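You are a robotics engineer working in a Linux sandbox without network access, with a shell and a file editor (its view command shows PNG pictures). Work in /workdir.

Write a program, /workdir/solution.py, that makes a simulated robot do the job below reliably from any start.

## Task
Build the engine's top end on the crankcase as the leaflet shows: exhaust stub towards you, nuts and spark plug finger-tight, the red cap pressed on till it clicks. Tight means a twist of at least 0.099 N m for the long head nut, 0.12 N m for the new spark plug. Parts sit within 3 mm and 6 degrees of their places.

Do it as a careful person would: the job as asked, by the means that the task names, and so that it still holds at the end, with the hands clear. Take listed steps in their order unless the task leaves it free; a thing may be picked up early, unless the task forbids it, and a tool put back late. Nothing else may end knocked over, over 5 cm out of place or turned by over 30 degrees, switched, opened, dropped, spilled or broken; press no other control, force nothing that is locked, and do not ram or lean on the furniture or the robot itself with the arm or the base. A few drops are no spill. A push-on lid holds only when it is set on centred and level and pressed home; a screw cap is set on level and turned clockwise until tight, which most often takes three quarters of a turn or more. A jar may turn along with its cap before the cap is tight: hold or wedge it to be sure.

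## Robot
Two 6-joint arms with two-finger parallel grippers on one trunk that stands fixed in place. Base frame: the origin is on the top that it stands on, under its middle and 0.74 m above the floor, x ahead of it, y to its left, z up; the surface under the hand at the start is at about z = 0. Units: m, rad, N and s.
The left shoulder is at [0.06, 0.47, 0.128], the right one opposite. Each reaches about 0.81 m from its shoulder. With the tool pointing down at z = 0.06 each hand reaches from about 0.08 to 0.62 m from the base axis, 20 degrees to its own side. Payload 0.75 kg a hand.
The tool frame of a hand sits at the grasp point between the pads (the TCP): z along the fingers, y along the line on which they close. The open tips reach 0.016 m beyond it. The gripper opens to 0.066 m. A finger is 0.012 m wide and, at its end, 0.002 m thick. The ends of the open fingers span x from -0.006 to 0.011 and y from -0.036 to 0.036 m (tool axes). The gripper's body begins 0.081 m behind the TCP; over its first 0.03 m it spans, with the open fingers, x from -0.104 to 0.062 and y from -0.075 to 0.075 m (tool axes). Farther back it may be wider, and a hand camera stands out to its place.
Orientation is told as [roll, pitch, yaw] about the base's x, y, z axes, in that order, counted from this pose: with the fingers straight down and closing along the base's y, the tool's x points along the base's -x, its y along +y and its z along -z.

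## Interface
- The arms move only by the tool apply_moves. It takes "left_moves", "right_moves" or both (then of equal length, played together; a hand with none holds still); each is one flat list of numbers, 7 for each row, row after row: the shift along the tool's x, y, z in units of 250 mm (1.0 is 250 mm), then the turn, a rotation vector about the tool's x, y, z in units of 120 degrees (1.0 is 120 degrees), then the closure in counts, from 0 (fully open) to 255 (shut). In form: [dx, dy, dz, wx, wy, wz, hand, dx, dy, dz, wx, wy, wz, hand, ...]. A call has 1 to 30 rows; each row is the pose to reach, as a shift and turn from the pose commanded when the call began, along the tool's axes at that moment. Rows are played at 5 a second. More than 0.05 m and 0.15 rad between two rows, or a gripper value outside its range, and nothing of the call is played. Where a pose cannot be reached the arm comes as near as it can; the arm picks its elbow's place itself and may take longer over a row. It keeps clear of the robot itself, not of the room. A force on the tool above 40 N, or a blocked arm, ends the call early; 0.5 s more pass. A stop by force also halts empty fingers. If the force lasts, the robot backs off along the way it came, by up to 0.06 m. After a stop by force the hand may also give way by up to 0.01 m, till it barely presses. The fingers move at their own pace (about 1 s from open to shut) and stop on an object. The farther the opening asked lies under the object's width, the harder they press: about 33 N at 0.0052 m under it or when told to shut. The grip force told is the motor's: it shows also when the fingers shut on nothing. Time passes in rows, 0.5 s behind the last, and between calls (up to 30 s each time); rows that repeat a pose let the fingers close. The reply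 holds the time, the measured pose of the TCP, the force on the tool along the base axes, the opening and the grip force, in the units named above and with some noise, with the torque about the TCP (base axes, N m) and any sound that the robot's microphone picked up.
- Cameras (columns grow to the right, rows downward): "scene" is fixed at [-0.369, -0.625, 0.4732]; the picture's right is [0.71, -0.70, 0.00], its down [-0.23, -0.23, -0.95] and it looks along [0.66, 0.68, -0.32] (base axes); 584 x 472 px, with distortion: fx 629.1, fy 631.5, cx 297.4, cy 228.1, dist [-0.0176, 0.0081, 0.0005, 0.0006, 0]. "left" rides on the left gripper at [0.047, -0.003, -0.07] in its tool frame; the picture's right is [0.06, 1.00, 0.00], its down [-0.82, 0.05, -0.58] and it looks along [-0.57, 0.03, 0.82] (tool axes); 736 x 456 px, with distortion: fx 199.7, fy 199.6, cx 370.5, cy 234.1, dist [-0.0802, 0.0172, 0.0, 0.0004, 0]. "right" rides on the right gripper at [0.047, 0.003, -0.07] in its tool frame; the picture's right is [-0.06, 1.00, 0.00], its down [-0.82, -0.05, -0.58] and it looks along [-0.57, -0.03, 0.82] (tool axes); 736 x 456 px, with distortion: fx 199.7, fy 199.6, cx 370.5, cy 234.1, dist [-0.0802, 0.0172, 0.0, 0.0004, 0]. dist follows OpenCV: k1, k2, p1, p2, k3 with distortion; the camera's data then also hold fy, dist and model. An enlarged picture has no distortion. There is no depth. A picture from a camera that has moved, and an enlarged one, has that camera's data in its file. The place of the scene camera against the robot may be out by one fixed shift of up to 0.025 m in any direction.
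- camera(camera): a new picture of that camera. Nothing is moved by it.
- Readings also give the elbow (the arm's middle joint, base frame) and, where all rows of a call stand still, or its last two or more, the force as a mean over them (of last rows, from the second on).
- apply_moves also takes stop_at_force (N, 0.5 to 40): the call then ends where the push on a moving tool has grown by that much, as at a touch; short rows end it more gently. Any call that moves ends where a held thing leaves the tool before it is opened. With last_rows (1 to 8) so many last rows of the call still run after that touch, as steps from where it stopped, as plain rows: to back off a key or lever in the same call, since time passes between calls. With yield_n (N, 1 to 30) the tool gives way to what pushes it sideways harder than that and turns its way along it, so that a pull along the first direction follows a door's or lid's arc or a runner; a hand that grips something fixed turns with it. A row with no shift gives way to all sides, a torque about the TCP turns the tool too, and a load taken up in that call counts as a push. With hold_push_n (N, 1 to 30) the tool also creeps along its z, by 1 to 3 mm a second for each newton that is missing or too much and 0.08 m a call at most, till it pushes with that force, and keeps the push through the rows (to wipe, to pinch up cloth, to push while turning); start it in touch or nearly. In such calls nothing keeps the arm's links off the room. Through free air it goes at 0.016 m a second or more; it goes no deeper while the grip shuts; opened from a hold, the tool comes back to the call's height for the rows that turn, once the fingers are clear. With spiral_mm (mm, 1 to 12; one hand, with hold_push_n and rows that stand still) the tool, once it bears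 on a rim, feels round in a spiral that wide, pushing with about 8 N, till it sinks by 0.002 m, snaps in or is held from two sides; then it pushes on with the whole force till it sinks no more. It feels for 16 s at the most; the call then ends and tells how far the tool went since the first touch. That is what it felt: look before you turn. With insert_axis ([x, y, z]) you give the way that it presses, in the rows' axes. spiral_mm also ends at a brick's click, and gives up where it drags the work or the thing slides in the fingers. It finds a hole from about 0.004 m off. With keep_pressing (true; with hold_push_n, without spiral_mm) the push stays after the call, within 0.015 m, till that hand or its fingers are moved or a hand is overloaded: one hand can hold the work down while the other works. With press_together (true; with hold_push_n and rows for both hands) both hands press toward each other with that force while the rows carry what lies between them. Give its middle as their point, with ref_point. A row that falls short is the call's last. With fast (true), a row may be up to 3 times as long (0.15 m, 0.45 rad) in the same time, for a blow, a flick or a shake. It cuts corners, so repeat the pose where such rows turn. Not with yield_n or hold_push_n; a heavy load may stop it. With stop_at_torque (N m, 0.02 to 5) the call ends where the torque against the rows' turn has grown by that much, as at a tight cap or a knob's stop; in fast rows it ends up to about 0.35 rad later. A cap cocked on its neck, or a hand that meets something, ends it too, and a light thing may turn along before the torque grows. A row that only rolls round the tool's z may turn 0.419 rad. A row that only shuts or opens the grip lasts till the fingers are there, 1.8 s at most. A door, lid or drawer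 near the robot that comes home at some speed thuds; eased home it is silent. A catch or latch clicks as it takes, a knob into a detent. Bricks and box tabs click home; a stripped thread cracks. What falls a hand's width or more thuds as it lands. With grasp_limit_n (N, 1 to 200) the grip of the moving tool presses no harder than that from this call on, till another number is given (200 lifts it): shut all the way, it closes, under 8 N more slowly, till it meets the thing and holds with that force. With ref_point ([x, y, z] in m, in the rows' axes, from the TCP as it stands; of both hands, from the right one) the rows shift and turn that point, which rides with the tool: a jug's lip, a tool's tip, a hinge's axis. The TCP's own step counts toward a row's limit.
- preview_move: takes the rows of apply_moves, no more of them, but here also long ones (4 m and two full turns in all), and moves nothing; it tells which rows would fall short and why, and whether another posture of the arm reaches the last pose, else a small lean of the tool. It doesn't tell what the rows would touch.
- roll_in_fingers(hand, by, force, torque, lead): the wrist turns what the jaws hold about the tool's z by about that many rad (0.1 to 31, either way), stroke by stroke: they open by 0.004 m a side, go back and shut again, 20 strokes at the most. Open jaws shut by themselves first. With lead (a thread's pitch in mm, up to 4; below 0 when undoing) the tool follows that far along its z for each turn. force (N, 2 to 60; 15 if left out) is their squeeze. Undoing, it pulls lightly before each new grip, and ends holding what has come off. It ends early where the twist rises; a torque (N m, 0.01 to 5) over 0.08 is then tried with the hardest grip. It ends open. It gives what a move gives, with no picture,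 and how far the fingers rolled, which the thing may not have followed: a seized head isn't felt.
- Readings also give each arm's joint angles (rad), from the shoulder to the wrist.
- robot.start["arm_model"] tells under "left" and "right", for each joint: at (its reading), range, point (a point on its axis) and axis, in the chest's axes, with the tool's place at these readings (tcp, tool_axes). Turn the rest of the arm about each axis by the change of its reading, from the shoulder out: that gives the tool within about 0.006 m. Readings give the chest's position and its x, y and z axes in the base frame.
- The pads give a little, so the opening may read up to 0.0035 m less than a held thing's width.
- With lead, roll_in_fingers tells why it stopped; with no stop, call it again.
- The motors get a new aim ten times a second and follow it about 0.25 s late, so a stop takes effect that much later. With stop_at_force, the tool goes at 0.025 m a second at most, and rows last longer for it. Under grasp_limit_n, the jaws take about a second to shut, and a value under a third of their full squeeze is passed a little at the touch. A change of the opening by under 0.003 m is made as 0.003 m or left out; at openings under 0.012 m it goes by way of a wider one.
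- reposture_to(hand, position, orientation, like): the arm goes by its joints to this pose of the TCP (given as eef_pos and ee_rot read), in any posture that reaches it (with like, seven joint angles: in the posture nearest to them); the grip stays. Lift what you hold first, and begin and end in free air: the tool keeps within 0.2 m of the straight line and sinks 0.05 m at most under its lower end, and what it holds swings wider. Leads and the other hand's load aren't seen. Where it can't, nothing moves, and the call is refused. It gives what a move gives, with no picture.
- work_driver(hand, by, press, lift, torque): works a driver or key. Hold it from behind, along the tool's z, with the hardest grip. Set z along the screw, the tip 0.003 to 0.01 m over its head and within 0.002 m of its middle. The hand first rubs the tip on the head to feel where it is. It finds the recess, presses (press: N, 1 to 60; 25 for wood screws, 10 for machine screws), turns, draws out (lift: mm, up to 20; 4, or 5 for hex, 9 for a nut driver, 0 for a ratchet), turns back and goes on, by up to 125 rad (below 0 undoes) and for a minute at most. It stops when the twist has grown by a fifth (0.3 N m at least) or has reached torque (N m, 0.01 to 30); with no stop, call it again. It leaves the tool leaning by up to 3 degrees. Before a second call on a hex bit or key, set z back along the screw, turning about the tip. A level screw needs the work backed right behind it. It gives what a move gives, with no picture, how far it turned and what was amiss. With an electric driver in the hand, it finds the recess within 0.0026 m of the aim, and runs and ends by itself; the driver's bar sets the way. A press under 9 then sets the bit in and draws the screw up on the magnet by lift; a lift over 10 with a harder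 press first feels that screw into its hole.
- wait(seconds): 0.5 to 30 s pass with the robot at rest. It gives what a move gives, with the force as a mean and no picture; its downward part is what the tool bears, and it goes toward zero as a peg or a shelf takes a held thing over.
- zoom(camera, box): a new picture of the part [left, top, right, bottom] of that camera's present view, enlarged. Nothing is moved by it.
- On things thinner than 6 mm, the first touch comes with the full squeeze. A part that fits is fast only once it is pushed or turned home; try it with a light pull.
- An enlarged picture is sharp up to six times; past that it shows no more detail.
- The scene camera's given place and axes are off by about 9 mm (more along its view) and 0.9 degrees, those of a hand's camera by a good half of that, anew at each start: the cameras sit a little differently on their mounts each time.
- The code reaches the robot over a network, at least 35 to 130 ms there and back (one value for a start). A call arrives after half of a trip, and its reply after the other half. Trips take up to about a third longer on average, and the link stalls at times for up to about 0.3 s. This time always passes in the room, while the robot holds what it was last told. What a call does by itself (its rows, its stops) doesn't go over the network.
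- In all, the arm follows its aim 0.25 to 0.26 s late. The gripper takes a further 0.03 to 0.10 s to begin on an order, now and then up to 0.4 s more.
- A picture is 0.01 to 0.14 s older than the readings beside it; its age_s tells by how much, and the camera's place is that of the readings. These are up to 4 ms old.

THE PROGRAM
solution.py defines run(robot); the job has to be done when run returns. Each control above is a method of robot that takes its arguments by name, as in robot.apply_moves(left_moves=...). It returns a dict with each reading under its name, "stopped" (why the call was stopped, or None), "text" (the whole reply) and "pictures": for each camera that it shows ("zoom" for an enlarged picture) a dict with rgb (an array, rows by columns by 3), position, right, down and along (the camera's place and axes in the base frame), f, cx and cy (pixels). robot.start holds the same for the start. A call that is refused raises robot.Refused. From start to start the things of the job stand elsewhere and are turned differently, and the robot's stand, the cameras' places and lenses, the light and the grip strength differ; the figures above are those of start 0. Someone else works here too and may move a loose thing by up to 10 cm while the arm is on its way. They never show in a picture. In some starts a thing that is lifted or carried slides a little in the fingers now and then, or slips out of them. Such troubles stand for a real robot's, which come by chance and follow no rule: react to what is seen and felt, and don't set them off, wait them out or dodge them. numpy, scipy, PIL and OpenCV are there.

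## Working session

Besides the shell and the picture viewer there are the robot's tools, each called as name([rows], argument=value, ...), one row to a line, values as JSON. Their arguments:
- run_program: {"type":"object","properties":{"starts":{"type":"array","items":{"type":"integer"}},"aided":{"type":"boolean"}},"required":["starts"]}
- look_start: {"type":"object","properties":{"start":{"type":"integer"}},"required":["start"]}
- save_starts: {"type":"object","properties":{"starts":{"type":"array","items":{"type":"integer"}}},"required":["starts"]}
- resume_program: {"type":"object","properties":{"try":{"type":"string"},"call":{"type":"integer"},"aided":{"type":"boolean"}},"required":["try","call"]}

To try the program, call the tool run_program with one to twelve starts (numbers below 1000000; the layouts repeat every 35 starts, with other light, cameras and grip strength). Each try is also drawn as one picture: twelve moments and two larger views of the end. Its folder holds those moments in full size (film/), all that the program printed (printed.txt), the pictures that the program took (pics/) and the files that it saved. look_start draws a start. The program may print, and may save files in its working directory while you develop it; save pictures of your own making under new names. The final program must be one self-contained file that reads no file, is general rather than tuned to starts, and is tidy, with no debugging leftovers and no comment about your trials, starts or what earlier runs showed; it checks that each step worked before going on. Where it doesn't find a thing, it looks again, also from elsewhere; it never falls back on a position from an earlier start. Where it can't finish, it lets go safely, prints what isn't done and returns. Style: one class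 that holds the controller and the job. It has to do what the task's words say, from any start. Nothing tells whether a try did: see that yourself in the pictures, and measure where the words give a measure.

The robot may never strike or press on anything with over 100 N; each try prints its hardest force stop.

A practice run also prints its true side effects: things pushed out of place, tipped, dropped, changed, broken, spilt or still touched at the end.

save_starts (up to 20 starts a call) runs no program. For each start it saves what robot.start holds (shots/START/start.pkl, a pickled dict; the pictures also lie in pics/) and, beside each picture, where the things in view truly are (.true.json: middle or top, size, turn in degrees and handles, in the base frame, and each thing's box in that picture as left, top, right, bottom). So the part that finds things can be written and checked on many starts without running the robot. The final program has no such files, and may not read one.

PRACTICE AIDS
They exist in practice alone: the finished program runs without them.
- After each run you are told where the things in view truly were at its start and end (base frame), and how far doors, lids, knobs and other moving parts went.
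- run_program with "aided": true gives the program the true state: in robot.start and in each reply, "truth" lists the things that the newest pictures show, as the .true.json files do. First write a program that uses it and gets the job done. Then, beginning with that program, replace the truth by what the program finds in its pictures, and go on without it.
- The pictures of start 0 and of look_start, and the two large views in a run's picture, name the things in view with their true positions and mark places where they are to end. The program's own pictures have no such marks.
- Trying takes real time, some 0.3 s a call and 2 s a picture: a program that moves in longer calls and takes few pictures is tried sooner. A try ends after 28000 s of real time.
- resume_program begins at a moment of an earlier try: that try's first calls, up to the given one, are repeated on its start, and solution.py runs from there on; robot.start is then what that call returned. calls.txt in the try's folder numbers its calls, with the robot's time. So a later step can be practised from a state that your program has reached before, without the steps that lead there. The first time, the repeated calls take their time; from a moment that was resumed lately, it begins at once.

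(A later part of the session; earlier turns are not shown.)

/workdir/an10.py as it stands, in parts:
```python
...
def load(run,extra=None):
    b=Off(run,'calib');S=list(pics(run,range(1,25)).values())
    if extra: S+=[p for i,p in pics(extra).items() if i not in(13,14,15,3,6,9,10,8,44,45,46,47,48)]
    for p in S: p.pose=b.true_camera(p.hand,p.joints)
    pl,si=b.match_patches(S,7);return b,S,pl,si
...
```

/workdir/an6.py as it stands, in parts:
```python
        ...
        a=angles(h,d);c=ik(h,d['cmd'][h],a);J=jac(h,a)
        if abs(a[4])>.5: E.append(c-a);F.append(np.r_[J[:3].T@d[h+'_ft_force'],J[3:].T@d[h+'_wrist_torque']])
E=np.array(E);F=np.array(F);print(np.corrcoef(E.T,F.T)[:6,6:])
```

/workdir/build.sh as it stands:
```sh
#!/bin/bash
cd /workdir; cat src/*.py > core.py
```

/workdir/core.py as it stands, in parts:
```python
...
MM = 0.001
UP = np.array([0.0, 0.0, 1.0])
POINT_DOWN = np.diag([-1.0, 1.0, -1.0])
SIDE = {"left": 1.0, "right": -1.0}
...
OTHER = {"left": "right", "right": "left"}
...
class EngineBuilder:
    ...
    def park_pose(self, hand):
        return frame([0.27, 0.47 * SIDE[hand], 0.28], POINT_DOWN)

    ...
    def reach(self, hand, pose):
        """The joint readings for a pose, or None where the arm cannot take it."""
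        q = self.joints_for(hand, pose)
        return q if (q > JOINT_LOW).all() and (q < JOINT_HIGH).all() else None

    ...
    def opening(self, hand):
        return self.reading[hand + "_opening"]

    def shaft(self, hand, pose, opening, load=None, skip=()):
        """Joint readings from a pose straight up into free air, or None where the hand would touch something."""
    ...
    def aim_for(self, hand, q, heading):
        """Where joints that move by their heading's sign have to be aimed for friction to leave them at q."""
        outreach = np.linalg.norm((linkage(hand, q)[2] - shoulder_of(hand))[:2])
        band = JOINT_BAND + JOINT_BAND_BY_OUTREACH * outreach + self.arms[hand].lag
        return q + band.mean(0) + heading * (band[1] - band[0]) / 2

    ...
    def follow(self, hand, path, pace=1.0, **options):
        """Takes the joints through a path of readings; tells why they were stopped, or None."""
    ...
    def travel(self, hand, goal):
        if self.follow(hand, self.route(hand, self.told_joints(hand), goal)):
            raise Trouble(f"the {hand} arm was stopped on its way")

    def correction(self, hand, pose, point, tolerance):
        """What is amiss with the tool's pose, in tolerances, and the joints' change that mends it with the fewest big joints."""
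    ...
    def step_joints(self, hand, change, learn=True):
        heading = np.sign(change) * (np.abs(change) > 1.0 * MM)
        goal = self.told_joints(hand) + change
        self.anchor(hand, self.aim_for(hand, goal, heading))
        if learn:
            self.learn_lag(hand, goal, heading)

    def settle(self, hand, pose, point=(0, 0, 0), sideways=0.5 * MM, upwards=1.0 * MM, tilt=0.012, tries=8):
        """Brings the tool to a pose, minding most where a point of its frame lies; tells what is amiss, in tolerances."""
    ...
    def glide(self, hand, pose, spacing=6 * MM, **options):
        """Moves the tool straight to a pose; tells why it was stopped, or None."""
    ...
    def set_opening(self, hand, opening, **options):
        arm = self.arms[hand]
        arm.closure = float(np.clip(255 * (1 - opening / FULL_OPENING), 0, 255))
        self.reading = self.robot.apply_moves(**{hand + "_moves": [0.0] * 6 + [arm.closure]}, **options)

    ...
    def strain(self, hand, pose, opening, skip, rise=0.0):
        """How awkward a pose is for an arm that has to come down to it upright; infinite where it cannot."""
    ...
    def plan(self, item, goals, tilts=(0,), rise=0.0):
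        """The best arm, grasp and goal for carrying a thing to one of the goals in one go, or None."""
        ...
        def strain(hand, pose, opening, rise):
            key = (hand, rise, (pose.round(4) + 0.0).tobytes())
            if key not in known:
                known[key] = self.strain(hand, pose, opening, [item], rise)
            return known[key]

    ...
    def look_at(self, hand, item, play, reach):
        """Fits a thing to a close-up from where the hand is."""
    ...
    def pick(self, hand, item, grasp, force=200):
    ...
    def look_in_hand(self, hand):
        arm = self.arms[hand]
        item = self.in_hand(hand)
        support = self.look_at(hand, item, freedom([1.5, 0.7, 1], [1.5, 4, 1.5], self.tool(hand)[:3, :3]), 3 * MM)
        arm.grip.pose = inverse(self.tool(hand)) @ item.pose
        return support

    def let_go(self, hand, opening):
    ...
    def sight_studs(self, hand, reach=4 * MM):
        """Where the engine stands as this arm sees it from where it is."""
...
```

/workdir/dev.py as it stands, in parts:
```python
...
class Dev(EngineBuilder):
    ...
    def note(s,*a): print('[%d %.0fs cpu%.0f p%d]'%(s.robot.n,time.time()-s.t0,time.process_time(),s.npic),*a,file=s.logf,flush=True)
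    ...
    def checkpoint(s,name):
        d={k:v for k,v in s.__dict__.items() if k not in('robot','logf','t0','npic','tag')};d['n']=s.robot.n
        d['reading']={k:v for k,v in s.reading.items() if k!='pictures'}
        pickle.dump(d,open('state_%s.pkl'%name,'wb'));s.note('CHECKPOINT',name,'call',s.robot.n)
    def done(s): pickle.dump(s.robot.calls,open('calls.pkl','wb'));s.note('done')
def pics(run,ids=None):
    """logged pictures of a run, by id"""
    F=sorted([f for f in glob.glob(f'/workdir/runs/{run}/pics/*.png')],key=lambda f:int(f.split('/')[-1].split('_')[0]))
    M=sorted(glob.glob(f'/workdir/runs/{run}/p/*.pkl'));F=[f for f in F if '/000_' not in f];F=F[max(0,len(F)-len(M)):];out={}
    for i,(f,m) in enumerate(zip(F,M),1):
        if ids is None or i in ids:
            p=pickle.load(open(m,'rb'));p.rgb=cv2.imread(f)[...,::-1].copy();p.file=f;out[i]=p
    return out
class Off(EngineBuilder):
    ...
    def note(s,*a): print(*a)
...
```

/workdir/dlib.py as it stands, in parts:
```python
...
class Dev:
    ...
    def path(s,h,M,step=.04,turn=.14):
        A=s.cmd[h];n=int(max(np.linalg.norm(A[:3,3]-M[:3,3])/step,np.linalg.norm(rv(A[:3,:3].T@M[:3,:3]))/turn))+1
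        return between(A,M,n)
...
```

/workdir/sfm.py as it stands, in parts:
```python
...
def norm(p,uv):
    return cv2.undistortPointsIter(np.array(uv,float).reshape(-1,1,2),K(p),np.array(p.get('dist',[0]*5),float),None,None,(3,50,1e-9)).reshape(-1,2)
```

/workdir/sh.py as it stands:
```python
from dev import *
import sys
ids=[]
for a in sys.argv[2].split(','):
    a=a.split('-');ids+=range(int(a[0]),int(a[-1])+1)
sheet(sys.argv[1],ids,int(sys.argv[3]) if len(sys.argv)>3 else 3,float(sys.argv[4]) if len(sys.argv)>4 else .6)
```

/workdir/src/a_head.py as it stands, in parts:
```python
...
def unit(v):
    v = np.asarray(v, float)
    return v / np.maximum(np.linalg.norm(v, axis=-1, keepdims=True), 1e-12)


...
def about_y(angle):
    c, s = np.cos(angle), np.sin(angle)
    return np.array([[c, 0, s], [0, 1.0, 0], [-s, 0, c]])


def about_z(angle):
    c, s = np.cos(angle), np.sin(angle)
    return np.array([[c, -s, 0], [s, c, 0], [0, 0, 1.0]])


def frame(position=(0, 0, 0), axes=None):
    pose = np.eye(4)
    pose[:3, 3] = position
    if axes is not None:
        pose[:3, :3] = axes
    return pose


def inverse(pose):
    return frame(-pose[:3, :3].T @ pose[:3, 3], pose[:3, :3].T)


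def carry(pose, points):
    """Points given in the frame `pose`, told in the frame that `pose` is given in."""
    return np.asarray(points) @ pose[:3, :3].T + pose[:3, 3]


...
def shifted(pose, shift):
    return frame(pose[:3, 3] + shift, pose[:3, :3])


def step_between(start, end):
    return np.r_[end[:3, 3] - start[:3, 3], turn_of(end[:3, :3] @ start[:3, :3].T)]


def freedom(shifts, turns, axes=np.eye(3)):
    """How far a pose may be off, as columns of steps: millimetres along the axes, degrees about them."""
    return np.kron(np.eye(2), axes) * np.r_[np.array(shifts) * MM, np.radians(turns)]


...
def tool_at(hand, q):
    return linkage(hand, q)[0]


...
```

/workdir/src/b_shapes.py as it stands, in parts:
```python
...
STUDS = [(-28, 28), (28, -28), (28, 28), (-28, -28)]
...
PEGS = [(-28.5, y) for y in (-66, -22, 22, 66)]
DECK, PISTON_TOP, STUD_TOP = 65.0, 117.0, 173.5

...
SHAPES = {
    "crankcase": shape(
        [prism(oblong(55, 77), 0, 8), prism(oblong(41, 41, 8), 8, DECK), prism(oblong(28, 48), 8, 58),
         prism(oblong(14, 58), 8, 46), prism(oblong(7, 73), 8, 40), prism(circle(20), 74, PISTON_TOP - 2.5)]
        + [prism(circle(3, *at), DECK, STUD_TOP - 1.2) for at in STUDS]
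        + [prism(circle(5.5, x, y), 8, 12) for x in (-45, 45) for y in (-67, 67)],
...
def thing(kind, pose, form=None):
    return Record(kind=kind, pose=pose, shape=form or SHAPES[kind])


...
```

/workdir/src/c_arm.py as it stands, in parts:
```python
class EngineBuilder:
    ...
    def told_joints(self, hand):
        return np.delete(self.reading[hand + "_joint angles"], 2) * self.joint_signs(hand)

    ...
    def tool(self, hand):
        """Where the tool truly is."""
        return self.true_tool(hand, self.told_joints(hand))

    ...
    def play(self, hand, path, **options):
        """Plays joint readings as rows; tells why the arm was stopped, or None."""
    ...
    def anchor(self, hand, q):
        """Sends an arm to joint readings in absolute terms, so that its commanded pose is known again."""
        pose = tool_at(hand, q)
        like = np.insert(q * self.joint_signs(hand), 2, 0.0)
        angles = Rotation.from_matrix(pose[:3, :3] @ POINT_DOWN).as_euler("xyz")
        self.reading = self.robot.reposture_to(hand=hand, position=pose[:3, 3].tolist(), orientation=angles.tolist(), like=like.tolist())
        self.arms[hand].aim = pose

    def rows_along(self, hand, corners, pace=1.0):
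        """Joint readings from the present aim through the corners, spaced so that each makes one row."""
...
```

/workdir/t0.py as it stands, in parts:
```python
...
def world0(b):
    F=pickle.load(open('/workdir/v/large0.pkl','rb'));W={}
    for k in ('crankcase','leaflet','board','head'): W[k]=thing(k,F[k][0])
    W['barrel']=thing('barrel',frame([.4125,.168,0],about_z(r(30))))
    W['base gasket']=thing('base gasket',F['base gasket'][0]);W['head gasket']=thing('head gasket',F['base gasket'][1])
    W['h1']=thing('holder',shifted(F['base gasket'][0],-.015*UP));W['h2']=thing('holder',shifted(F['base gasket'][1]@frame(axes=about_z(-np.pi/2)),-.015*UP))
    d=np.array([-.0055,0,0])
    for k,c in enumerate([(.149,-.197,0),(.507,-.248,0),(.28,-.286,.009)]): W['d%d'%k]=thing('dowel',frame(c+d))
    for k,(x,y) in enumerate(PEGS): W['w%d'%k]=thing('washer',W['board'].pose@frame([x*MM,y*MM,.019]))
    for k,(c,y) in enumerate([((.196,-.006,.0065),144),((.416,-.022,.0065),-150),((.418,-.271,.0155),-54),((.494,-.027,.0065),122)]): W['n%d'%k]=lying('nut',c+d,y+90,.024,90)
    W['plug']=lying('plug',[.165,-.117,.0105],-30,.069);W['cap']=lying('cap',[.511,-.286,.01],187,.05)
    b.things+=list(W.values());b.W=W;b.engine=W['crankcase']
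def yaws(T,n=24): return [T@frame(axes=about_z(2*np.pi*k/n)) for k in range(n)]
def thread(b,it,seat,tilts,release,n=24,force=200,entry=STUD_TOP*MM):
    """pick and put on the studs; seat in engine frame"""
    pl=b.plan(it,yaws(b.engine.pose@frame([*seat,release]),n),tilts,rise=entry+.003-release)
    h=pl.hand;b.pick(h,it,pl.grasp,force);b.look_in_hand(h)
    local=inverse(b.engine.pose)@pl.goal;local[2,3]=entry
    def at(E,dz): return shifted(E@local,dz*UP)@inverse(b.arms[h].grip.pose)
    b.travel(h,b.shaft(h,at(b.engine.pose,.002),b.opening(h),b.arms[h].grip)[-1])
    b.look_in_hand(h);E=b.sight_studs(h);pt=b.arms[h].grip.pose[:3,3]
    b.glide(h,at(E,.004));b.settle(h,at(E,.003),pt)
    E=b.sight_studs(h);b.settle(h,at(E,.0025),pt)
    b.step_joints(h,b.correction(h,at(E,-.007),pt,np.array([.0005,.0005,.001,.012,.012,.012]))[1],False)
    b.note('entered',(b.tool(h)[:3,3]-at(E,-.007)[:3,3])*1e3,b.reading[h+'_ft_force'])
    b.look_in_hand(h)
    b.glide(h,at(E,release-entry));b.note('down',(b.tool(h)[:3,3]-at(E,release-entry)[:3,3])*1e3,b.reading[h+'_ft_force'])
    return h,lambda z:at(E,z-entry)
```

```bash
cd /workdir && sed -i 's/^DECK, PISTON_TOP, STUD_TOP = 65.0, 117.0, 173.5/DECK, PISTON_TOP, STUD_TOP = 68.0, 117.0, 173.5/' src/b_shapes.py && cat > src/i_job.py <<'E'
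    # ---- the job ----

    def thread_on(self, hand, goal, entry, aside=0.0):
        """Brings the held thing over the studs, in at the entry height, and down to the goal in the engine's frame."""
        arm = self.arms[hand]

        def tool_for(engine, height):
            return engine @ frame([*goal[:2, 3], height], goal[:3, :3]) @ inverse(arm.grip.pose)

        above = tool_for(self.engine.pose, entry + 3 * MM)
        lookout = shifted(above, aside * unit(above[:3, :3] @ arm.grip.pose[:3, 3] * [1, 1, 0]))
        self.travel(hand, self.shaft(hand, lookout, self.opening(hand), arm.grip)[-1])
        engine = self.sight_studs(hand)
        self.look_in_hand(hand)
        foot = arm.grip.pose[:3, 3]
        if aside:
            self.glide(hand, tool_for(engine, entry + 14 * MM))
        self.glide(hand, tool_for(engine, entry + 4 * MM))
        self.settle(hand, tool_for(engine, entry + 3 * MM), foot)
        if not aside:
            engine = self.sight_studs(hand)
            self.settle(hand, tool_for(engine, entry + 2.5 * MM), foot)
        inside = tool_for(engine, entry - 8 * MM)
        self.step_joints(hand, self.correction(hand, inside, foot, np.array([0.5, 0.5, 1, 12, 12, 12]) * MM)[1], False)
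        self.note("entered", (step_between(inside, self.tool(hand)) * 1e3).round(1), self.reading[hand + "_ft_force"])
        return lambda height: tool_for(engine, height)

    def press_dowel(self, dowel, tilts):
        """Presses a dowel home with the fingertips astride its stud."""
        options = []
        for hand in SIDE:
            for azimuth in np.arange(0, 2 * np.pi, np.pi / 12):
                for tilt in tilts:
                    pose = frame(carry(dowel.pose, [0, 0, 14 * MM]), about_z(azimuth) @ about_y(np.radians(tilt)) @ POINT_DOWN)
                    pose = pose @ frame([(-7.5 if tilt else -3.5) * MM, 0, -16 * MM])
                    options.append((self.strain(hand, shifted(pose, -1 * MM * UP), 11 * MM, [dowel], 0.012), hand, pose))
        cost, hand, pose = min(options, key=lambda option: option[0])
        self.note("press", hand, cost)
        return hand, pose
E
./build.sh; cat >> t0.py <<'E'
def start0(robot,state=None):
    if state: 
        b=Dev(robot,'/workdir/runs/'+state)
        for t in b.W.values(): t.shape=SHAPES[t.kind]
        return b
    b=Dev(robot,'/workdir/runs/008_start0/state_calib.pkl');world0(b);b.W['d3']=thing('dowel',frame([.3595,.035,0]));b.things.append(b.W['d3'])
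    for h in SIDE: b.anchor(h,b.aim_for(h,b.told_joints(h),0))
    return b
def free(b,h):
    o=OTHER[h]
    if np.linalg.norm(b.tool(o)[:3,3]-b.park_pose(o)[:3,3])>.03: b.travel(o,b.reach(o,b.park_pose(o)))
def put(b,it,goals,tilts,entry,aside=0,force=200,down=True):
    pl=b.plan(it,[b.engine.pose@g for g in goals],tilts,rise=entry+.003-goals[0][2,3]);h=pl.hand;free(b,h)
    b.pick(h,it,pl.grasp,force);b.note('opening',b.opening(h))
    at=b.thread_on(h,inverse(b.engine.pose)@pl.goal,entry,aside);b.look_in_hand(h)
    if down:
        z=goals[0][2,3];r=b.glide(h,at(z));b.note('down',r,(step_between(at(z),b.tool(h))*1e3).round(1),b.reading[h+'_ft_force'])
    return h,at,pl
def press(b,d,seat,tilts):
    d.pose=b.engine.pose@frame(seat);h,T=b.press_dowel(d,tilts);free(b,h)
    b.set_opening(h,.016);sh=b.shaft(h,shifted(T,.010*UP),.016,skip=[d]);b.travel(h,sh[-1]);b.follow(h,sh[::-1])
    p0=d.pose.copy();d.pose=shifted(p0,.003*UP);b.look_at(h,d,freedom([1,1,3],[0,0,0]),.005);b.note('before',(d.pose-p0)[:3,3]*1e3)
    T[:2,3]+=(d.pose-p0)[:2,3]
    b.settle(h,shifted(T,.009*UP),[.005,0,.016]);b.set_opening(h,.0075);b.note(b.opening(h))
    for z in (0,-12,-24):
        r=b.glide(h,shifted(T,z*MM*UP));b.note('press',z,(b.tool(h)[:3,3]-T[:3,3])*1e3,b.reading[h+'_ft_force'],r)
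    b.glide(h,shifted(T,.010*UP));b.set_opening(h,.016);d.pose[2,3]=p0[2,3];b.look_at(h,d,freedom([1,1,3],[0,0,0]),.005);b.note('after',(d.pose-p0)[:3,3]*1e3)
    d.pose=p0;b.follow(h,b.shaft(h,b.tool(h),.016,skip=[d]))
E
cat > solution.py <<'E'
import sys; sys.path.insert(0,'/workdir')
from t0 import *
def run(robot):
    b=start0(robot);W=b.W
    try:
        for k,s in (('d0',STUDS[1]),('d3',STUDS[0])):
            h,at,pl=put(b,W[k],yaws(frame([s[0]*MM,s[1]*MM,.1])),(0,),STUD_TOP*MM)
            b.let_go(h,.016);press(b,W[k],[s[0]*MM,s[1]*MM,(DECK-7)*MM],(-38,))
        b.checkpoint('dowels')
        g=W['base gasket'];h,at,pl=put(b,g,yaws(frame([0,0,.123]),4),(0,),STUD_TOP*MM,.0,force=200)
        b.look_in_hand(h);b.checkpoint('gasket_held');b.let_go(h,.024);g.pose=b.engine.pose@frame([0,0,DECK*MM]);b.look_at(h,g,freedom([1,1,4],[2,2,1]),.005);b.note(g.pose)
        b.checkpoint('gasket')
    except Exception: b.note(traceback.format_exc())
    b.done()
E
```

```text
(no output)
```

resume_program(try="008_start0", call=64)

```text
start 0: the program ran to its end; ended at 230 s after 110 calls; force stops 0; side effects: none; picture: runs/018_start0/film.png
truly, at the start (base frame, m): grey base gasket middle [0.278, 0.267, 0.016], turned -87.0 degrees; copper head gasket middle [0.417, 0.292, 0.016], turned -96.0 degrees; black cylinder barrel middle [0.407, 0.161, 0.035], turned -60.0 degrees; finned cylinder head middle [0.221, 0.113, 0.015], turned 30.0 degrees; hollow dowel middle [0.28, -0.286, 0.016], turned -11.0 degrees; thick washer middle [0.308, -0.162, 0.021], turned -90.0 degrees; hollow dowel middle [0.507, -0.248, 0.007], turned -25.0 degrees; thick washer middle [0.308, -0.206, 0.021], turned -90.0 degrees; hollow dowel middle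 [0.149, -0.197, 0.007], turned 147.0 degrees; thick washer middle [0.308, -0.25, 0.021], turned -90.0 degrees; thick washer middle [0.308, -0.294, 0.021], turned -90.0 degrees; long head nut middle [0.196, -0.006, 0.007], turned 144.0 degrees; long head nut middle [0.416, -0.022, 0.007], turned -150.0 degrees; long head nut middle [0.418, -0.271, 0.016], turned -54.0 degrees; long head nut middle [0.494, -0.027, 0.007], turned 122.0 degrees; new spark plug middle [0.171, -0.117, 0.01], turned 60.0 degrees
truly, at the end (base frame, m): grey base gasket middle [0.295, -0.03, 0.069], turned 0.0 degrees; copper head gasket middle [0.417, 0.292, 0.016], turned -96.0 degrees; black cylinder barrel middle [0.407, 0.161, 0.035], turned -60.0 degrees; finned cylinder head middle [0.221, 0.113, 0.015], turned 30.0 degrees; hollow dowel middle [0.28, -0.286, 0.016], turned -11.0 degrees; thick washer middle [0.308, -0.162, 0.021], turned -90.0 degrees; hollow dowel middle [0.507, -0.248, 0.007], turned -25.0 degrees; thick washer middle [0.308, -0.206, 0.021], turned -90.0 degrees; hollow dowel middle [0.323, -0.058, 0.071], turned 39.0 degrees; thick washer middle [0.308, -0.25, 0.021], turned -90.0 degrees; hollow dowel middle [0.267, -0.002, 0.073], turned -81.0 degrees; thick washer middle [0.308, -0.294, 0.021], turned -90.0 degrees; long head nut middle [0.196, -0.006, 0.007], turned 144.0 degrees; long head nut middle [0.416, -0.022, 0.007], turned -150.0 degrees; long head nut middle [0.418, -0.271, 0.016], turned -54.0 degrees; long head nut middle [0.494, -0.027, 0.007], turned 122.0 degrees
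```

```bash
cd /workdir && grep -v "lag" runs/018_start0/log.txt | cut -c1-170
```

```text
[66 1s cpu0 p0] plan dowel right 1.34 72 [ 1.292   0.0361  2.2858 -0.0421  0.7886  0.0035] [ 1.0248  0.4774  1.2489 -0.0398  1.381   1.8299]
[69 6s cpu1 p1] look dowel 0.75 [-0.9  2.8 -0.3  0.   0.   0. ]
[71 8s cpu1 p2] look dowel 0.78 [-0.5  0.1 -0.3  0.   0.   0. ]
[72 8s cpu1 p2]   settle 0 [-1.2  0.9  0.2  2.4  3.  -8.8]
[73 10s cpu1 p2]   settle 1 [ 0.8  0.3  1.   0.5 -7.2  4.7]
[74 10s cpu1 p2]   settle 2 [-0.4 -0.5 -0.7  5.9  0.6 -1.4]
[75 11s cpu1 p2]   settle 3 [-0.   0.3  0.4  4.7  0.1 -0.7]
[76 12s cpu1 p3] look dowel 0.82 [ 0.3  0.  -0.   0.   0.   0. ]
[77 13s cpu1 p3] closed 0.0083 32.7 [-0.5 -0.1 -0.3 -1.3 -4.5  0.7]
[78 14s cpu1 p3] opening 0.0083
[80 22s cpu1 p4] studs 0.65 [-0.4 -0.7  0.6  0.4  0.3  0.3]
[81 23s cpu1 p5] look dowel 0.69 [ 0.2  0.5 -0.3 -6.1  0.8 -0. ]
[82 25s cpu1 p5]   settle 0 [-1.   0.7  0.5  0.8  0.7  5. ]
[83 26s cpu1 p5]   settle 1 [ 0.5 -1.1  1.3 -7.1 -6.  -2.9]
[84 27s cpu1 p5]   settle 2 [-0.1 -0.  -0.2 -2.8 -2.9 -2.5]
[85 28s cpu1 p6] studs 0.66 [ 0.6  0.1 -0.1  0.2  0.2 -0.7]
[85 28s cpu1 p6]   settle 0 [ 0.9  0.8 -1.4 -3.  -3.  -3.5]
[86 29s cpu1 p6]   settle 1 [-1.2  0.4  1.6 -3.5  5.5  6.2]
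[87 30s cpu1 p6]   settle 2 [ 0.4 -0.6 -0.8 -4.4  6.   2.2]
[88 31s cpu1 p6]   settle 3 [-0.7  1.3  0.8 -2.3  0.1 -4.2]
[89 32s cpu1 p6]   settle 4 [ 0.5 -0.5  0.1 -5.7  2.2 -5.2]
[90 33s cpu1 p6] entered [ 0.2  0.1  1.3  4.4 -6.1 -2.1] [7.7, 13.0, 6.7]
[91 34s cpu1 p7] look dowel 0.73 [ 0.1 -0.1 -0.1 -2.   0.4 -0. ]
[92 39s cpu1 p7] down None [ 0.5  0.2  2.   0.1 -1.9 -4. ] [1.6, 3.4, 7.0]
[94 41s cpu1 p7] press right 1.6093159375209438
[98 50s cpu2 p8] look dowel 0.73 [-1.5 -0.  -0.7  0.   0.   0. ]
[98 50s cpu2 p8] before [-1.4813 -0.0295  2.2597]
[98 50s cpu2 p8]   settle 0 [-1.6  0.6 -1.   5.3  5.1 -6.5]
[99 51s cpu2 p8]   settle 1 [-0.3  0.5  1.2  5.8  1.4 -2.1]
[100 51s cpu2 p8]   settle 2 [-0.2  0.1  0.4  3.2  0.2 -0.7]
[101 52s cpu2 p8] 0.0085
[102 53s cpu2 p8] press 0 [ 0.6128 -0.5161  1.0236] [3.7, 1.1, 6.9] None
[103 55s cpu2 p8] press -12 [ 0.8013  1.1735 -5.6435] [2.1, 0.7, 10.9] None
[104 57s cpu2 p8] press -24 [ 0.547   1.7913 -6.8071] [-2.6, -10.0, 24.7] None
[107 60s cpu2 p9] look dowel 0.79 [0.2 0.5 3.2 0.  0.  0. ]
[107 60s cpu2 p9] after [-1.2759  0.4908  3.2335]
[108 63s cpu2 p9] plan dowel left 2.4 96 [-0.95    0.7284  1.1429 -0.0235  1.2616 -1.2309] [-1.1489  0.5901  1.0488 -0.0227  1.4937 -0.9022]
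[112 71s cpu2 p10] look dowel 0.62 [ 0.8  1.7 -0.3  0.   0.   0. ]
[114 74s cpu2 p11] look dowel 0.72 [-0.9 -0.3 -0.6  0.   0.   0. ]
[115 75s cpu2 p11]   settle 0 [-0.2 -0.7  1.9 -3.4  2.8 -0.6]
[116 76s cpu2 p11]   settle 1 [ 1.6  1.4 -0.9  0.7 -4.8 10.6]
[117 76s cpu2 p11]   settle 2 [-0.2  0.  -0.1 -0.7 -1.1 -0.2]
[118 78s cpu2 p12] look dowel 0.77 [ 0.2 -0.3 -0.2  0.   0.   0. ]
[119 79s cpu2 p12] closed 0.0083 33.1 [ 0.1 -0.2  0.3  0.9 -0.9  0.2]
[120 83s cpu2 p12] opening 0.0083
[122 88s cpu2 p13] studs 0.54 [-0.1  0.6  0.4 -0.2 -0.4  1.8]
[123 89s cpu2 p14] look dowel 0.79 [ 0.1  0.6  0.  -4.8 -5.7 -0. ]
[124 91s cpu3 p14]   settle 0 [ 0.4  0.5 -0.9 -0.1  3.1  1.5]
[125 92s cpu3 p14]   settle 1 [-0.4  0.1  5.5 -4.4 -2.  -1. ]
[126 93s cpu3 p14]   settle 2 [-0.4 -1.  -5.2  1.2  2.7 -3.3]
[127 94s cpu3 p14]   settle 3 [-0.3  0.1 -1.9  2.1  3.1 -2.3]
[128 95s cpu3 p14]   settle 4 [ 0.5  0.2  0.4  1.  -1.8  2.5]
[129 96s cpu3 p15] studs 0.67 [ 0.6  0.1  0.  -0.2 -0.1 -4.1]
[129 96s cpu3 p15]   settle 0 [ 1.3 -0.1 -0.5  0.9 -1.5 -3.4]
[130 98s cpu3 p15]   settle 1 [ 0.7  0.3  0.1  2.   1.1 -3.8]
[131 98s cpu3 p15]   settle 2 [-0.1  0.4  0.1  2.7  4.6  2.6]
[132 99s cpu3 p15] entered [ 0.4  0.  -1.8 10.2  1.   0.4] [7.3, -17.2, 6.8]
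[133 101s cpu3 p16] look dowel 0.73 [-0.   0.1  0.1 -1.4  2.8  0. ]
[134 105s cpu3 p16] down None [ 0.2  0.7  4.  -0.4 -0.2  2.7] [9.5, -20.2, 3.2]
[136 107s cpu3 p16] press left 1.6090964741508187
[140 114s cpu3 p17] look dowel 0.69 [-0.  -0.4  1.6  0.   0.   0. ]
[140 114s cpu3 p17] before [-0.0198 -0.4449  4.6207]
[140 114s cpu3 p17]   settle 0 [ 2.4 -0.9 -0.  -8.2 -2.3  8.8]
[141 114s cpu3 p17]   settle 1 [ -0.5  -0.7   1.4 -11.    5.4  -2.5]
[142 115s cpu3 p17]   settle 2 [-0.8 -0.1  0.6 -5.   2.1 -3.4]
[143 115s cpu3 p17]   settle 3 [ 0.1 -0.3  0.5 -4.7  2.1  3.6]
[144 116s cpu3 p17] 0.0085
[145 117s cpu3 p17] press 0 [-0.3422 -0.4599  3.9927] [1.5, -1.0, 9.5] None
[146 119s cpu3 p17] press -12 [-0.6805 -0.7164 -7.1706] [-0.1, 1.6, 10.9] None
[147 120s cpu3 p17] press -24 [-0.5729 -0.8293 -7.8563] [-0.2, 12.0, 24.5] None
[150 123s cpu3 p18] look dowel 0.71 [ 0.2 -0.5  4.4  0.   0.   0. ]
[150 124s cpu3 p18] after [ 0.15   -0.9874  4.3522]
[151 125s cpu3 p18] CHECKPOINT dowels call 151
[151 125s cpu3 p18] plan base gasket left 1.58 24 [-0.6853  0.0953  2.1633 -0.0249  0.8746  0.829 ] [-1.098   0.6329  0.9246 -0.0229  1.5752 -1.1131]
[154 128s cpu3 p19] look base gasket 0.78 [ 1.1 -0.7  0.3  0.   0.  11.5]
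[156 130s cpu3 p20] look base gasket 0.79 [-0.1  0.5  0.2  0.   0.   0.8]
[157 130s cpu3 p20]   settle 0 [ 0.1  0.2  0.4 -1.7 -1.  -0.4]
[158 131s cpu3 p21] look base gasket 0.79 [-0.1  0.1 -0.2  0.   0.  -0.6]
[159 132s cpu3 p21] closed 0.0157 33.0 [ 0.3  0.1 -0.2 -0.9 -1.8  1. ]
[160 134s cpu3 p21] opening 0.0157
[162 140s cpu4 p22] studs 0.0 [0. 0. 0. 0. 0. 0.]
[163 140s cpu4 p23] look base gasket 0.72 [ 0.7  0.6  0.9 -4.5 -8.6 15. ]
[164 142s cpu4 p23]   settle 0 [ 1.  -0.  -1.4 -3.  -3.9  3.7]
[165 143s cpu4 p23]   settle 1 [ 1.   0.   0.7 -4.7 -4.8  3.6]
[166 144s cpu4 p23]   settle 2 [ 0.3  0.3  0.2 -2.1 -1.3  1.1]
[167 145s cpu4 p24] studs 0.0 [0. 0. 0. 0. 0. 0.]
[167 145s cpu4 p24]   settle 0 [ 0.3  0.3 -0.3 -2.1 -1.3  1.1]
[168 146s cpu4 p24] entered [-1.2 -0.2  0.8 10.1  9.7 -1.7] [14.8, -26.9, 7.6]
[169 147s cpu4 p25] look base gasket 0.69 [-0.   0.   0.1 -0.  -2.9 -0.1]
[170 150s cpu4 p25] down None [ 1.   1.1  1.   1.9  3.1 -1.5] [12.0, -24.3, 3.8]
[171 151s cpu4 p26] look base gasket 0.65 [-0.  -0.  -0.   3.4  4.1 -0.1]
[171 151s cpu4 p26] CHECKPOINT gasket_held call 171
[174 154s cpu4 p27] look base gasket 0.3 [ -0.5   0.3   3.  -21.3  15.2  -8.1]
[174 154s cpu4 p27] [[ 0.9998  0.0125  0.0153  0.2892]
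 [-0.0128  0.9997  0.0212 -0.029 ]
 [-0.0151 -0.0214  0.9997  0.071 ]
 [ 0.      0.      0.      1.    ]]
[174 154s cpu4 p27] CHECKPOINT gasket call 174
[174 154s cpu4 p27] done
```

```bash
cd /workdir && cat > an24.py <<'E'
import pickle,sys
for run in sys.argv[1:]:
  C=pickle.load(open(f'runs/{run}/calls.pkl','rb'));last={}
  for k,c in enumerate(C):
    for h in('left','right'):
        m=c['args'].get(h+'_moves')
        if m and last.get(h)!=m[-1]:
            last[h]=m[-1];print(run,c['n'],h,'ask %.1f'%(66*(1-m[-1]/255)),'got',[round(x['reply'].get(h+'_opening',-1)*1e3,1) for x in C[k:k+5]],[x['reply'].get(h+'_finger_force') for x in C[k:k+4]])
E
python an24.py 017_start0 018_start0; python sh.py 018_start0 8,9,17,18,22,23,25,27 4 .5
```

```text
017_start0 103 right ask 18.2 got [18.2, 15.1, 15.1, 15.1, -1000.0] [0.1, 0.1, 0.0, 0.1]
017_start0 104 right ask 16.0 got [15.1, 15.1, 15.1, -1000.0, 15.1] [0.1, 0.0, 0.1, None]
017_start0 114 right ask 7.2 got [6.7, -1000.0, 6.8, 6.8, 7.4] [0.5, None, 0.7, 1.7]
018_start0 67 right ask 21.0 got [21.4, 21.4, -1000.0, 21.4, -1000.0] [0.0, 0.1, None, 0.1]
018_start0 77 right ask 0.0 got [8.3, 8.3, 8.3, -1000.0, -1000.0] [32.7, 33.1, 33.0, None]
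018_start0 93 right ask 16.0 got [16.2, 16.2, 16.2, 16.2, 16.2] [0.0, 0.0, 0.2, 0.2]
018_start0 101 right ask 7.5 got [8.5, 8.6, 9.4, 9.2, 6.7] [0.0, 0.8, 10.3, 9.6]
018_start0 106 right ask 16.0 got [16.6, -1000.0, 16.6, 16.6, 16.6] [0.1, None, 0.0, 0.0]
018_start0 110 left ask 21.0 got [20.7, 20.7, -1000.0, 20.7, -1000.0] [0.0, 0.1, None, 0.0]
018_start0 119 left ask 0.0 got [8.3, 8.3, 8.3, -1000.0, -1000.0] [33.1, 33.2, 33.0, None]
018_start0 135 left ask 16.0 got [16.2, 16.2, 16.2, 16.2, 16.2] [0.0, 0.1, 0.0, 0.0]
018_start0 144 left ask 7.5 got [8.5, 8.3, 8.5, 8.5, 8.5] [0.2, 0.1, 20.4, 20.9]
018_start0 149 left ask 16.0 got [16.4, -1000.0, 16.4, 28.4, 28.4] [0.1, None, 0.0, 0.1]
018_start0 152 left ask 28.0 got [28.4, 28.4, -1000.0, 28.4, -1000.0] [0.1, 0.0, None, 0.0]
018_start0 159 left ask 0.0 got [15.7, 15.7, 15.7, -1000.0, -1000.0] [33.0, 33.0, 32.9, None]
018_start0 172 left ask 24.0 got [23.6, 23.6, -1000.0] [0.0, 0.1, None]
```

View /workdir/v/a.png

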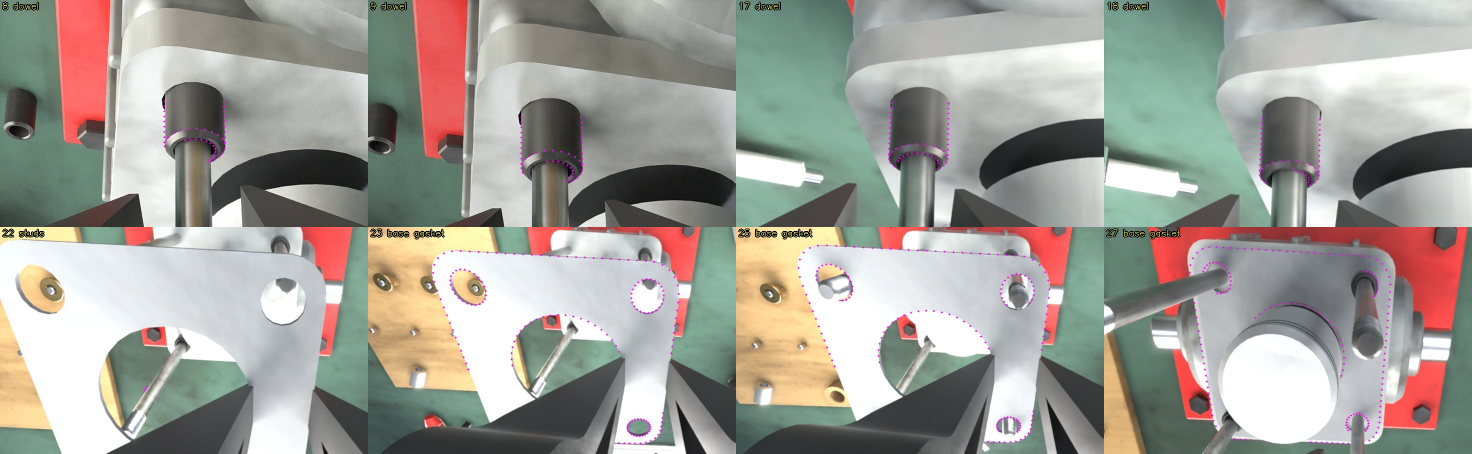

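```bash
cd /workdir; sed -i 's/b.set_opening(h,.0075);b.note(b.opening(h))/b.set_opening(h,.0060);b.note(b.opening(h),b.reading[h+"_finger_force"])/' t0.py && cat > solution.py <<'E'
import sys; sys.path.insert(0,'/workdir')
from t0 import *
def run(robot):
    b=start0(robot,'018_start0/state_dowels.pkl');W=b.W
    try:
        for k,s in (('d3',STUDS[0]),('d0',STUDS[1])):
            press(b,W[k],[s[0]*MM,s[1]*MM,(DECK-7)*MM],(-38,))
        g=W['base gasket'];h,at,pl=put(b,g,yaws(frame([0,0,.123]),4),(0,),STUD_TOP*MM,.06,force=200)
        b.let_go(h,.024);g.pose=b.engine.pose@frame([0,0,DECK*MM]);b.look_at(h,g,freedom([1,1,4],[2,2,1]),.005);b.note(g.pose);g.pose=b.engine.pose@frame([0,0,DECK*MM])
        b.checkpoint('gasket')
        g=W['barrel'];h,at,pl=put(b,g,[frame([0,0,.070])],(0,),STUD_TOP*MM,.06,down=False)
        b.checkpoint('barrel_in')
        for z in (.15,.13,.11,.09,.075,.068,.06,.05):
            r=b.glide(h,at(z));b.note('down',z,r,(step_between(at(z),b.tool(h))*1e3).round(1),b.reading[h+'_ft_force'])
        b.look_in_hand(h)
    except Exception: b.note(traceback.format_exc())
    b.done()
E
```

```text
(no output)
```

resume_program(try="018_start0", call=151)

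```text
start 0: the program ran to its end; ended at 281 s after 51 calls; force stops 0; side effects: none; picture: runs/019_start0/film.png
truly, at the start (base frame, m): grey base gasket middle [0.278, 0.267, 0.016], turned -87.0 degrees; copper head gasket middle [0.417, 0.292, 0.016], turned -96.0 degrees; black cylinder barrel middle [0.407, 0.161, 0.035], turned -60.0 degrees; finned cylinder head middle [0.221, 0.113, 0.015], turned 30.0 degrees; hollow dowel middle [0.28, -0.286, 0.016], turned -11.0 degrees; thick washer middle [0.308, -0.162, 0.021], turned -90.0 degrees; hollow dowel middle [0.507, -0.248, 0.007], turned -25.0 degrees; thick washer middle [0.308, -0.206, 0.021], turned -90.0 degrees; hollow dowel middle [0.149, -0.197, 0.007], turned 147.0 degrees; thick washer middle [0.308, -0.25, 0.021], turned -90.0 degrees; thick washer middle [0.308, -0.294, 0.021], turned -90.0 degrees; long head nut middle [0.196, -0.006, 0.007], turned 144.0 degrees; long head nut middle [0.416, -0.022, 0.007], turned -150.0 degrees; long head nut middle [0.418, -0.271, 0.016], turned -54.0 degrees; long head nut middle [0.494, -0.027, 0.007], turned 122.0 degrees; new spark plug middle [0.171, -0.117, 0.01], turned 60.0 degrees
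truly, at the end (base frame, m): grey base gasket middle [0.295, -0.03, 0.069], turned 1.0 degrees; copper head gasket middle [0.417, 0.292, 0.016], turned -96.0 degrees; black cylinder barrel middle [0.407, 0.161, 0.035], turned -60.0 degrees; finned cylinder head middle [0.221, 0.113, 0.015], turned 30.0 degrees; hollow dowel middle [0.28, -0.286, 0.016], turned -11.0 degrees; thick washer middle [0.308, -0.162, 0.021], turned -90.0 degrees; hollow dowel middle [0.507, -0.248, 0.007], turned -25.0 degrees; thick washer middle [0.308, -0.206, 0.021], turned -90.0 degrees; hollow dowel middle [0.323, -0.058, 0.068], turned 39.0 degrees; thick washer middle [0.308, -0.25, 0.021], turned -90.0 degrees; hollow dowel middle [0.267, -0.002, 0.068], turned -78.0 degrees; thick washer middle [0.308, -0.294, 0.021], turned -90.0 degrees; long head nut middle [0.196, -0.006, 0.007], turned 144.0 degrees; long head nut middle [0.416, -0.022, 0.007], turned -150.0 degrees; long head nut middle [0.418, -0.271, 0.016], turned -54.0 degrees; long head nut middle [0.494, -0.027, 0.007], turned 122.0 degrees
```

```bash
cd /workdir && grep -v "lag\|settle" runs/019_start0/log.txt | cut -c1-170; ls runs/019_start0/o | tail -3
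```

```text
[151 0s cpu1 p0] press left 1.6090964741508187
[155 4s cpu1 p1] look dowel 0.69 [ 0.3 -0.2 -2.4  0.   0.   0. ]
[155 4s cpu1 p1] before [ 0.259  -0.2119  0.562 ]
[156 4s cpu1 p1] 0.0063 0.0
[157 5s cpu1 p1] press 0 [-1.1239 -0.6226  0.1475] [2.2, -2.9, 8.5] None
[158 6s cpu1 p1] press -12 [-0.1958 -2.6232 -0.278 ] [0.8, -0.9, 15.9] None
[159 8s cpu1 p1] press -24 [-0.2477 -3.431  -1.2907] [0.5, 10.7, 27.3] None
[162 10s cpu1 p2] look dowel 0.69 [-0.2 -0.2 -0.4  0.   0.   0. ]
[162 10s cpu1 p2] after [ 0.0203 -0.4044 -0.3971]
[163 12s cpu1 p2] press right 1.6093159375209438
[168 21s cpu1 p3] look dowel 0.78 [-1.4  0.2  1.3  0.   0.   0. ]
[168 21s cpu1 p3] before [-1.4459  0.1714  4.2745]
[171 23s cpu1 p3] 0.0065 1.9
[172 23s cpu1 p3] press 0 [0.8722 1.2001 4.7296] [2.0, -0.1, 10.3] None
[173 25s cpu1 p3] press -12 [ 0.4891  3.1011 -0.0624] [-0.8, -2.5, 14.8] None
[174 27s cpu1 p3] press -24 [-1.6343  8.9331 -7.0829] [-2.5, 3.4, 16.3] None
[177 30s cpu1 p4] look dowel 0.75 [ 0.1  0.  -1.1  0.   0.   0. ]
[177 30s cpu1 p4] after [-1.3663  0.2153 -1.1104]
[178 32s cpu1 p4] plan base gasket left 1.58 24 [-0.6853  0.0953  2.1633 -0.0249  0.8746  0.829 ] [-1.098   0.6329  0.9246 -0.0229  1.5752 -1.1131]
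[182 38s cpu2 p5] look base gasket 0.78 [ 1.4 -0.3  0.6  0.   0.  14. ]
[184 40s cpu2 p6] look base gasket 0.79 [-0.7  0.5 -0.5  0.   0.  -2.1]
[188 42s cpu2 p7] look base gasket 0.8 [ 0.1 -0.1  0.1  0.   0.   1. ]
[189 43s cpu2 p7] closed 0.0157 33.4 [-0.5  0.6 -0.2 -4.8 -6.4 -3. ]
[190 45s cpu2 p7] opening 0.0157
[192 52s cpu2 p8] studs 0.56 [ 0.   0.6  0.7 -0.4 -0.3 -0.8]
[193 53s cpu2 p9] look base gasket 0.75 [-0.   0.5 -0.2 -2.  -0.3  1.1]
[197 59s cpu2 p9] entered [-0.7 -0.4  1.4 12.   3.3 -4.2] [14.8, -26.7, 8.1]
[198 60s cpu2 p10] look base gasket 0.7 [ 0.1  0.  -0.  -3.4 -6.4  1. ]
[199 63s cpu2 p10] down None [-1.5 -0.7  0.7 -2.6  1.5 -2.2] [12.1, -24.9, 3.7]
[202 65s cpu3 p11] look base gasket 0.3 [ 0.1  0.   2.3 11.8  9.3  2.3]
[202 65s cpu3 p11] [[ 1.      0.0023  0.0093  0.2897]
 [-0.0022  0.9999 -0.0118 -0.0293]
 [-0.0093  0.0117  0.9999  0.0703]
 [ 0.      0.      0.      1.    ]]
[202 65s cpu3 p11] CHECKPOINT gasket call 202
[202 65s cpu3 p11] Traceback (most recent call last):
  File "solution.py", line 11, in run
    g=W['barrel'];h,at,pl=put(b,g,[frame([0,0,.070])],(0,),STUD_TOP*MM,.06,down=False)
                          ~~~^^^^^^^^^^^^^^^^^^^^^^^^^^^^^^^^^^^^^^^^^^^^^^^^^^^^^^^^^
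  File "/workdir/t0.py", line 45, in put
    pl=b.plan(it,[b.engine.pose@g for g in goals],tilts,rise=entry+.003-goals[0][2,3]);h=pl.hand;free(b,h)
                                                                                         ^^^^^^^
AttributeError: 'NoneType' object has no attribute 'hand'

[202 65s cpu3 p11] done
0009.jpg
0010.jpg
0011.jpg
```

```bash
cd /workdir && cat > solution.py <<'E'
import sys; sys.path.insert(0,'/workdir')
from t0 import *
def run(robot):
    b=start0(robot,'019_start0/state_gasket.pkl');W=b.W
    try:
        g=W['barrel'];h,at,pl=put(b,g,[frame([0,0,.070])],(0,-10,10,-18,18),STUD_TOP*MM,.06,down=False)
        b.checkpoint('barrel_in')
        for z in (.15,.13,.11,.09,.075,.068,.06):
            r=b.glide(h,at(z));b.note('down',z,r,(step_between(at(z),b.tool(h))*1e3).round(1),b.reading[h+'_ft_force'])
        b.look_in_hand(h);b.let_go(h,.028);b.checkpoint('barrel')
        h='right';D=[];C=1/np.array([43,265,227,10.4,37,10.4]);b.set_opening(h,0)
        for p,az,tilt in (((.16,-.26),0,0),((.17,-.30),1.5,-35),((.12,-.06),1.0,30)):
            T=frame([*p,.012],about_z(az)@about_y(r_(tilt))@POINT_DOWN);T[2,3]+=.001-carry(T,[[.0075,0,.016],[-.0005,0,.016]])[:,2].min()
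            sh=b.shaft(h,T,.001)
            if sh is None: b.note('skip',p);continue
            b.travel(h,sh[-1]);b.follow(h,sh[::-1]);b.glide(h,shifted(T,-.006*UP));q=b.told_joints(h)
            J=np.array([step_between(tool_at(h,q),tool_at(h,q+d)) for d in 1e-5*np.eye(6)]).T/1e-5
            for F in ([0,0,-8],[0,0,-16],[4,0,-16],[-4,0,-16],[0,4,-16],[0,-4,-16],[0,0,-22],[0,0,-8]):
                aim=b.aim_for(h,q,0)+C*(J[:3].T@F);b.play(h,b.rows_along(h,[aim])+[aim]*2)
                D.append((aim,b.told_joints(h),b.reading[h+'_ft_force'],b.reading[h+'_wrist_torque'],J));b.note(F,b.reading[h+'_ft_force'],b.reading[h+'_wrist_torque'],(step_between(tool_at(h,q),tool_at(h,b.told_joints(h)))*1e3).round(1))
            b.follow(h,sh)
        pickle.dump(D,open('D.pkl','wb'))
    except Exception: b.note(traceback.format_exc())
    b.done()
r_=np.radians
E
```

```text
(no output)
```

resume_program(try="019_start0", call=202)

```text
start 0: the program ran to its end; ended at 317 s after 32 calls; force stops 0; side effects: none; picture: runs/020_start0/film.png
truly, at the start (base frame, m): grey base gasket middle [0.278, 0.267, 0.016], turned -87.0 degrees; copper head gasket middle [0.417, 0.292, 0.016], turned -96.0 degrees; black cylinder barrel middle [0.407, 0.161, 0.035], turned -60.0 degrees; finned cylinder head middle [0.221, 0.113, 0.015], turned 30.0 degrees; hollow dowel middle [0.28, -0.286, 0.016], turned -11.0 degrees; thick washer middle [0.308, -0.162, 0.021], turned -90.0 degrees; hollow dowel middle [0.507, -0.248, 0.007], turned -25.0 degrees; thick washer middle [0.308, -0.206, 0.021], turned -90.0 degrees; hollow dowel middle [0.149, -0.197, 0.007], turned 147.0 degrees; thick washer middle [0.308, -0.25, 0.021], turned -90.0 degrees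; thick washer middle [0.308, -0.294, 0.021], turned -90.0 degrees; long head nut middle [0.196, -0.006, 0.007], turned 144.0 degrees; long head nut middle [0.416, -0.022, 0.007], turned -150.0 degrees; long head nut middle [0.418, -0.271, 0.016], turned -54.0 degrees; long head nut middle [0.494, -0.027, 0.007], turned 122.0 degrees; new spark plug middle [0.171, -0.117, 0.01], turned 60.0 degrees
truly, at the end (base frame, m): grey base gasket middle [0.26, -0.06, 0.056], turned -46.0 degrees; copper head gasket middle [0.417, 0.292, 0.016], turned -96.0 degrees; black cylinder barrel middle [0.453, 0.103, 0.035], turned -62.0 degrees; finned cylinder head middle [0.221, 0.113, 0.015], turned 30.0 degrees; hollow dowel middle [0.28, -0.286, 0.016], turned -11.0 degrees; thick washer middle [0.308, -0.162, 0.021], turned -90.0 degrees; hollow dowel middle [0.507, -0.248, 0.007], turned -25.0 degrees; thick washer middle [0.308, -0.206, 0.021], turned -90.0 degrees; hollow dowel middle [0.323, -0.058, 0.068], turned 39.0 degrees; thick washer middle [0.308, -0.25, 0.021], turned -90.0 degrees; hollow dowel middle [0.267, -0.002, 0.068], turned -78.0 degrees; thick washer middle [0.308, -0.294, 0.021], turned -90.0 degrees; long head nut middle [0.196, -0.006, 0.007], turned 144.0 degrees; long head nut middle [0.416, -0.022, 0.007], turned -150.0 degrees; long head nut middle [0.418, -0.271, 0.016], turned -54.0 degrees; long head nut middle [0.494, -0.027, 0.007], turned 122.0 degrees
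```

```bash
cd /workdir && grep -v "lag" runs/020_start0/log.txt | cut -c1-170; python sh.py 020_start0 1-6 3 .6
```

```text
[202 0s cpu1 p0] plan barrel left 1.03 120 [-0.7145  0.2565  1.8027 -0.1631  0.78    0.3981] [-1.1287  0.4554  1.2448 -0.1654  1.15    0.4665]
[205 4s cpu1 p1] look barrel 0.09 [  4.   -2.7   0.7   0.    0.  -44.9]
[207 6s cpu1 p2] look barrel 0.1 [  0.5   0.5   0.    0.    0.  -17.7]
[208 6s cpu1 p2]   settle 0 [-0.2 -0.3  0.7  0.3 -5.5 -0.5]
[209 7s cpu1 p3] look barrel 0.1 [ 0.1  0.3 -0.3  0.   0.  15.8]
[210 8s cpu1 p3] closed 0.0 26.0 [ -0.4   0.3  -0.5  -9.5  -2.2 -13. ]
[211 8s cpu1 p3] opening 0.0
[213 11s cpu1 p4] studs 0.55 [-0.1 -0.8  0.3 -0.1 -0.  -1.4]
[214 12s cpu1 p5] look barrel 0.22 [ -0.6  -2.   -0.4 -58.2  22.2   2.3]
[216 14s cpu1 p5]   settle 0 [ 0.8 -0.6 -1.6 -2.  -0.3  0.8]
[217 14s cpu1 p5]   settle 1 [ 0.6 -0.3 -0.3  0.5 -3.1  1.3]
[218 14s cpu1 p5]   settle 2 [-1.5 -0.9 -1.3  0.8  1.3 -1.8]
[219 15s cpu1 p5]   settle 3 [ 1.2  1.1 -1.4  5.1 -1.1  3.1]
[220 16s cpu1 p5]   settle 4 [-0.  -0.1  1.7 -1.2 -1.4  2.1]
[221 16s cpu1 p5]   settle 5 [-0.5 -0.5 -3.1  3.5  1.8 -2.5]
[222 16s cpu1 p5]   settle 6 [-0.8  0.2 -2.   4.5  2.8 -0.1]
[223 17s cpu1 p5]   settle 7 [-0.4 -0.6 -0.3 -0.1  0.8 -0.1]
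[224 17s cpu1 p5] entered [ 1.  -0.8  1.5  6.4  2.6  2.3] [6.4, -12.8, 8.7]
[225 18s cpu1 p6] look barrel 0.25 [ 0.2 -0.1  0.7 14.  -6.9 -0.5]
[225 18s cpu1 p6] CHECKPOINT barrel_in call 225
[226 19s cpu1 p6] down 0.15 None [-0.9 -1.5 -1.   3.4  0.7  1. ] [9.6, -24.2, 8.3]
[227 19s cpu1 p6] down 0.13 None [-1.5 -0.6 -0.   2.6  0.4 -2.9] [9.5, -23.1, 6.2]
[228 20s cpu1 p6] down 0.11 None [-1.3 -0.5 -1.1  0.   6.5 -3.9] [9.7, -21.1, 4.4]
[229 21s cpu1 p6] down 0.09 None [ 0.5  0.6 -0.   2.3 -3.5 -0.6] [6.3, -11.1, 5.6]
[230 22s cpu1 p6] down 0.075 None [-0.2 -0.3  0.7 -3.8 -0.9 -1.2] [2.2, -2.5, 5.6]
[231 22s cpu1 p6] down 0.068 None [-0.2 -0.6 -1.  -2.5  0.2 -3.2] [1.7, -3.1, 5.5]
[232 23s cpu1 p6] down 0.06 None [-0.1 -0.4  0.9 -4.9 -1.2 -0.5] [2.1, -3.6, 6.0]
[233 23s cpu1 p7] look barrel 0.13 [  0.5   0.8  -0.   10.7 -23.2   3.3]
[234 24s cpu1 p7] Traceback (most recent call last):
  File "solution.py", line 10, in run
    b.look_in_hand(h);b.let_go(h,.028);b.checkpoint('barrel')
                      ~~~~~~~~^^^^^^^^
  File "/workdir/core.py", line 1085, in let_go
    self.follow(hand, path)
    ~~~~~~~~~~~^^^^^^^^^^^^
  File "/workdir/core.py", line 910, in follow
    for q in path:
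             ^^^^
TypeError: 'NoneType' object is not iterable

[234 24s cpu1 p7] done
```

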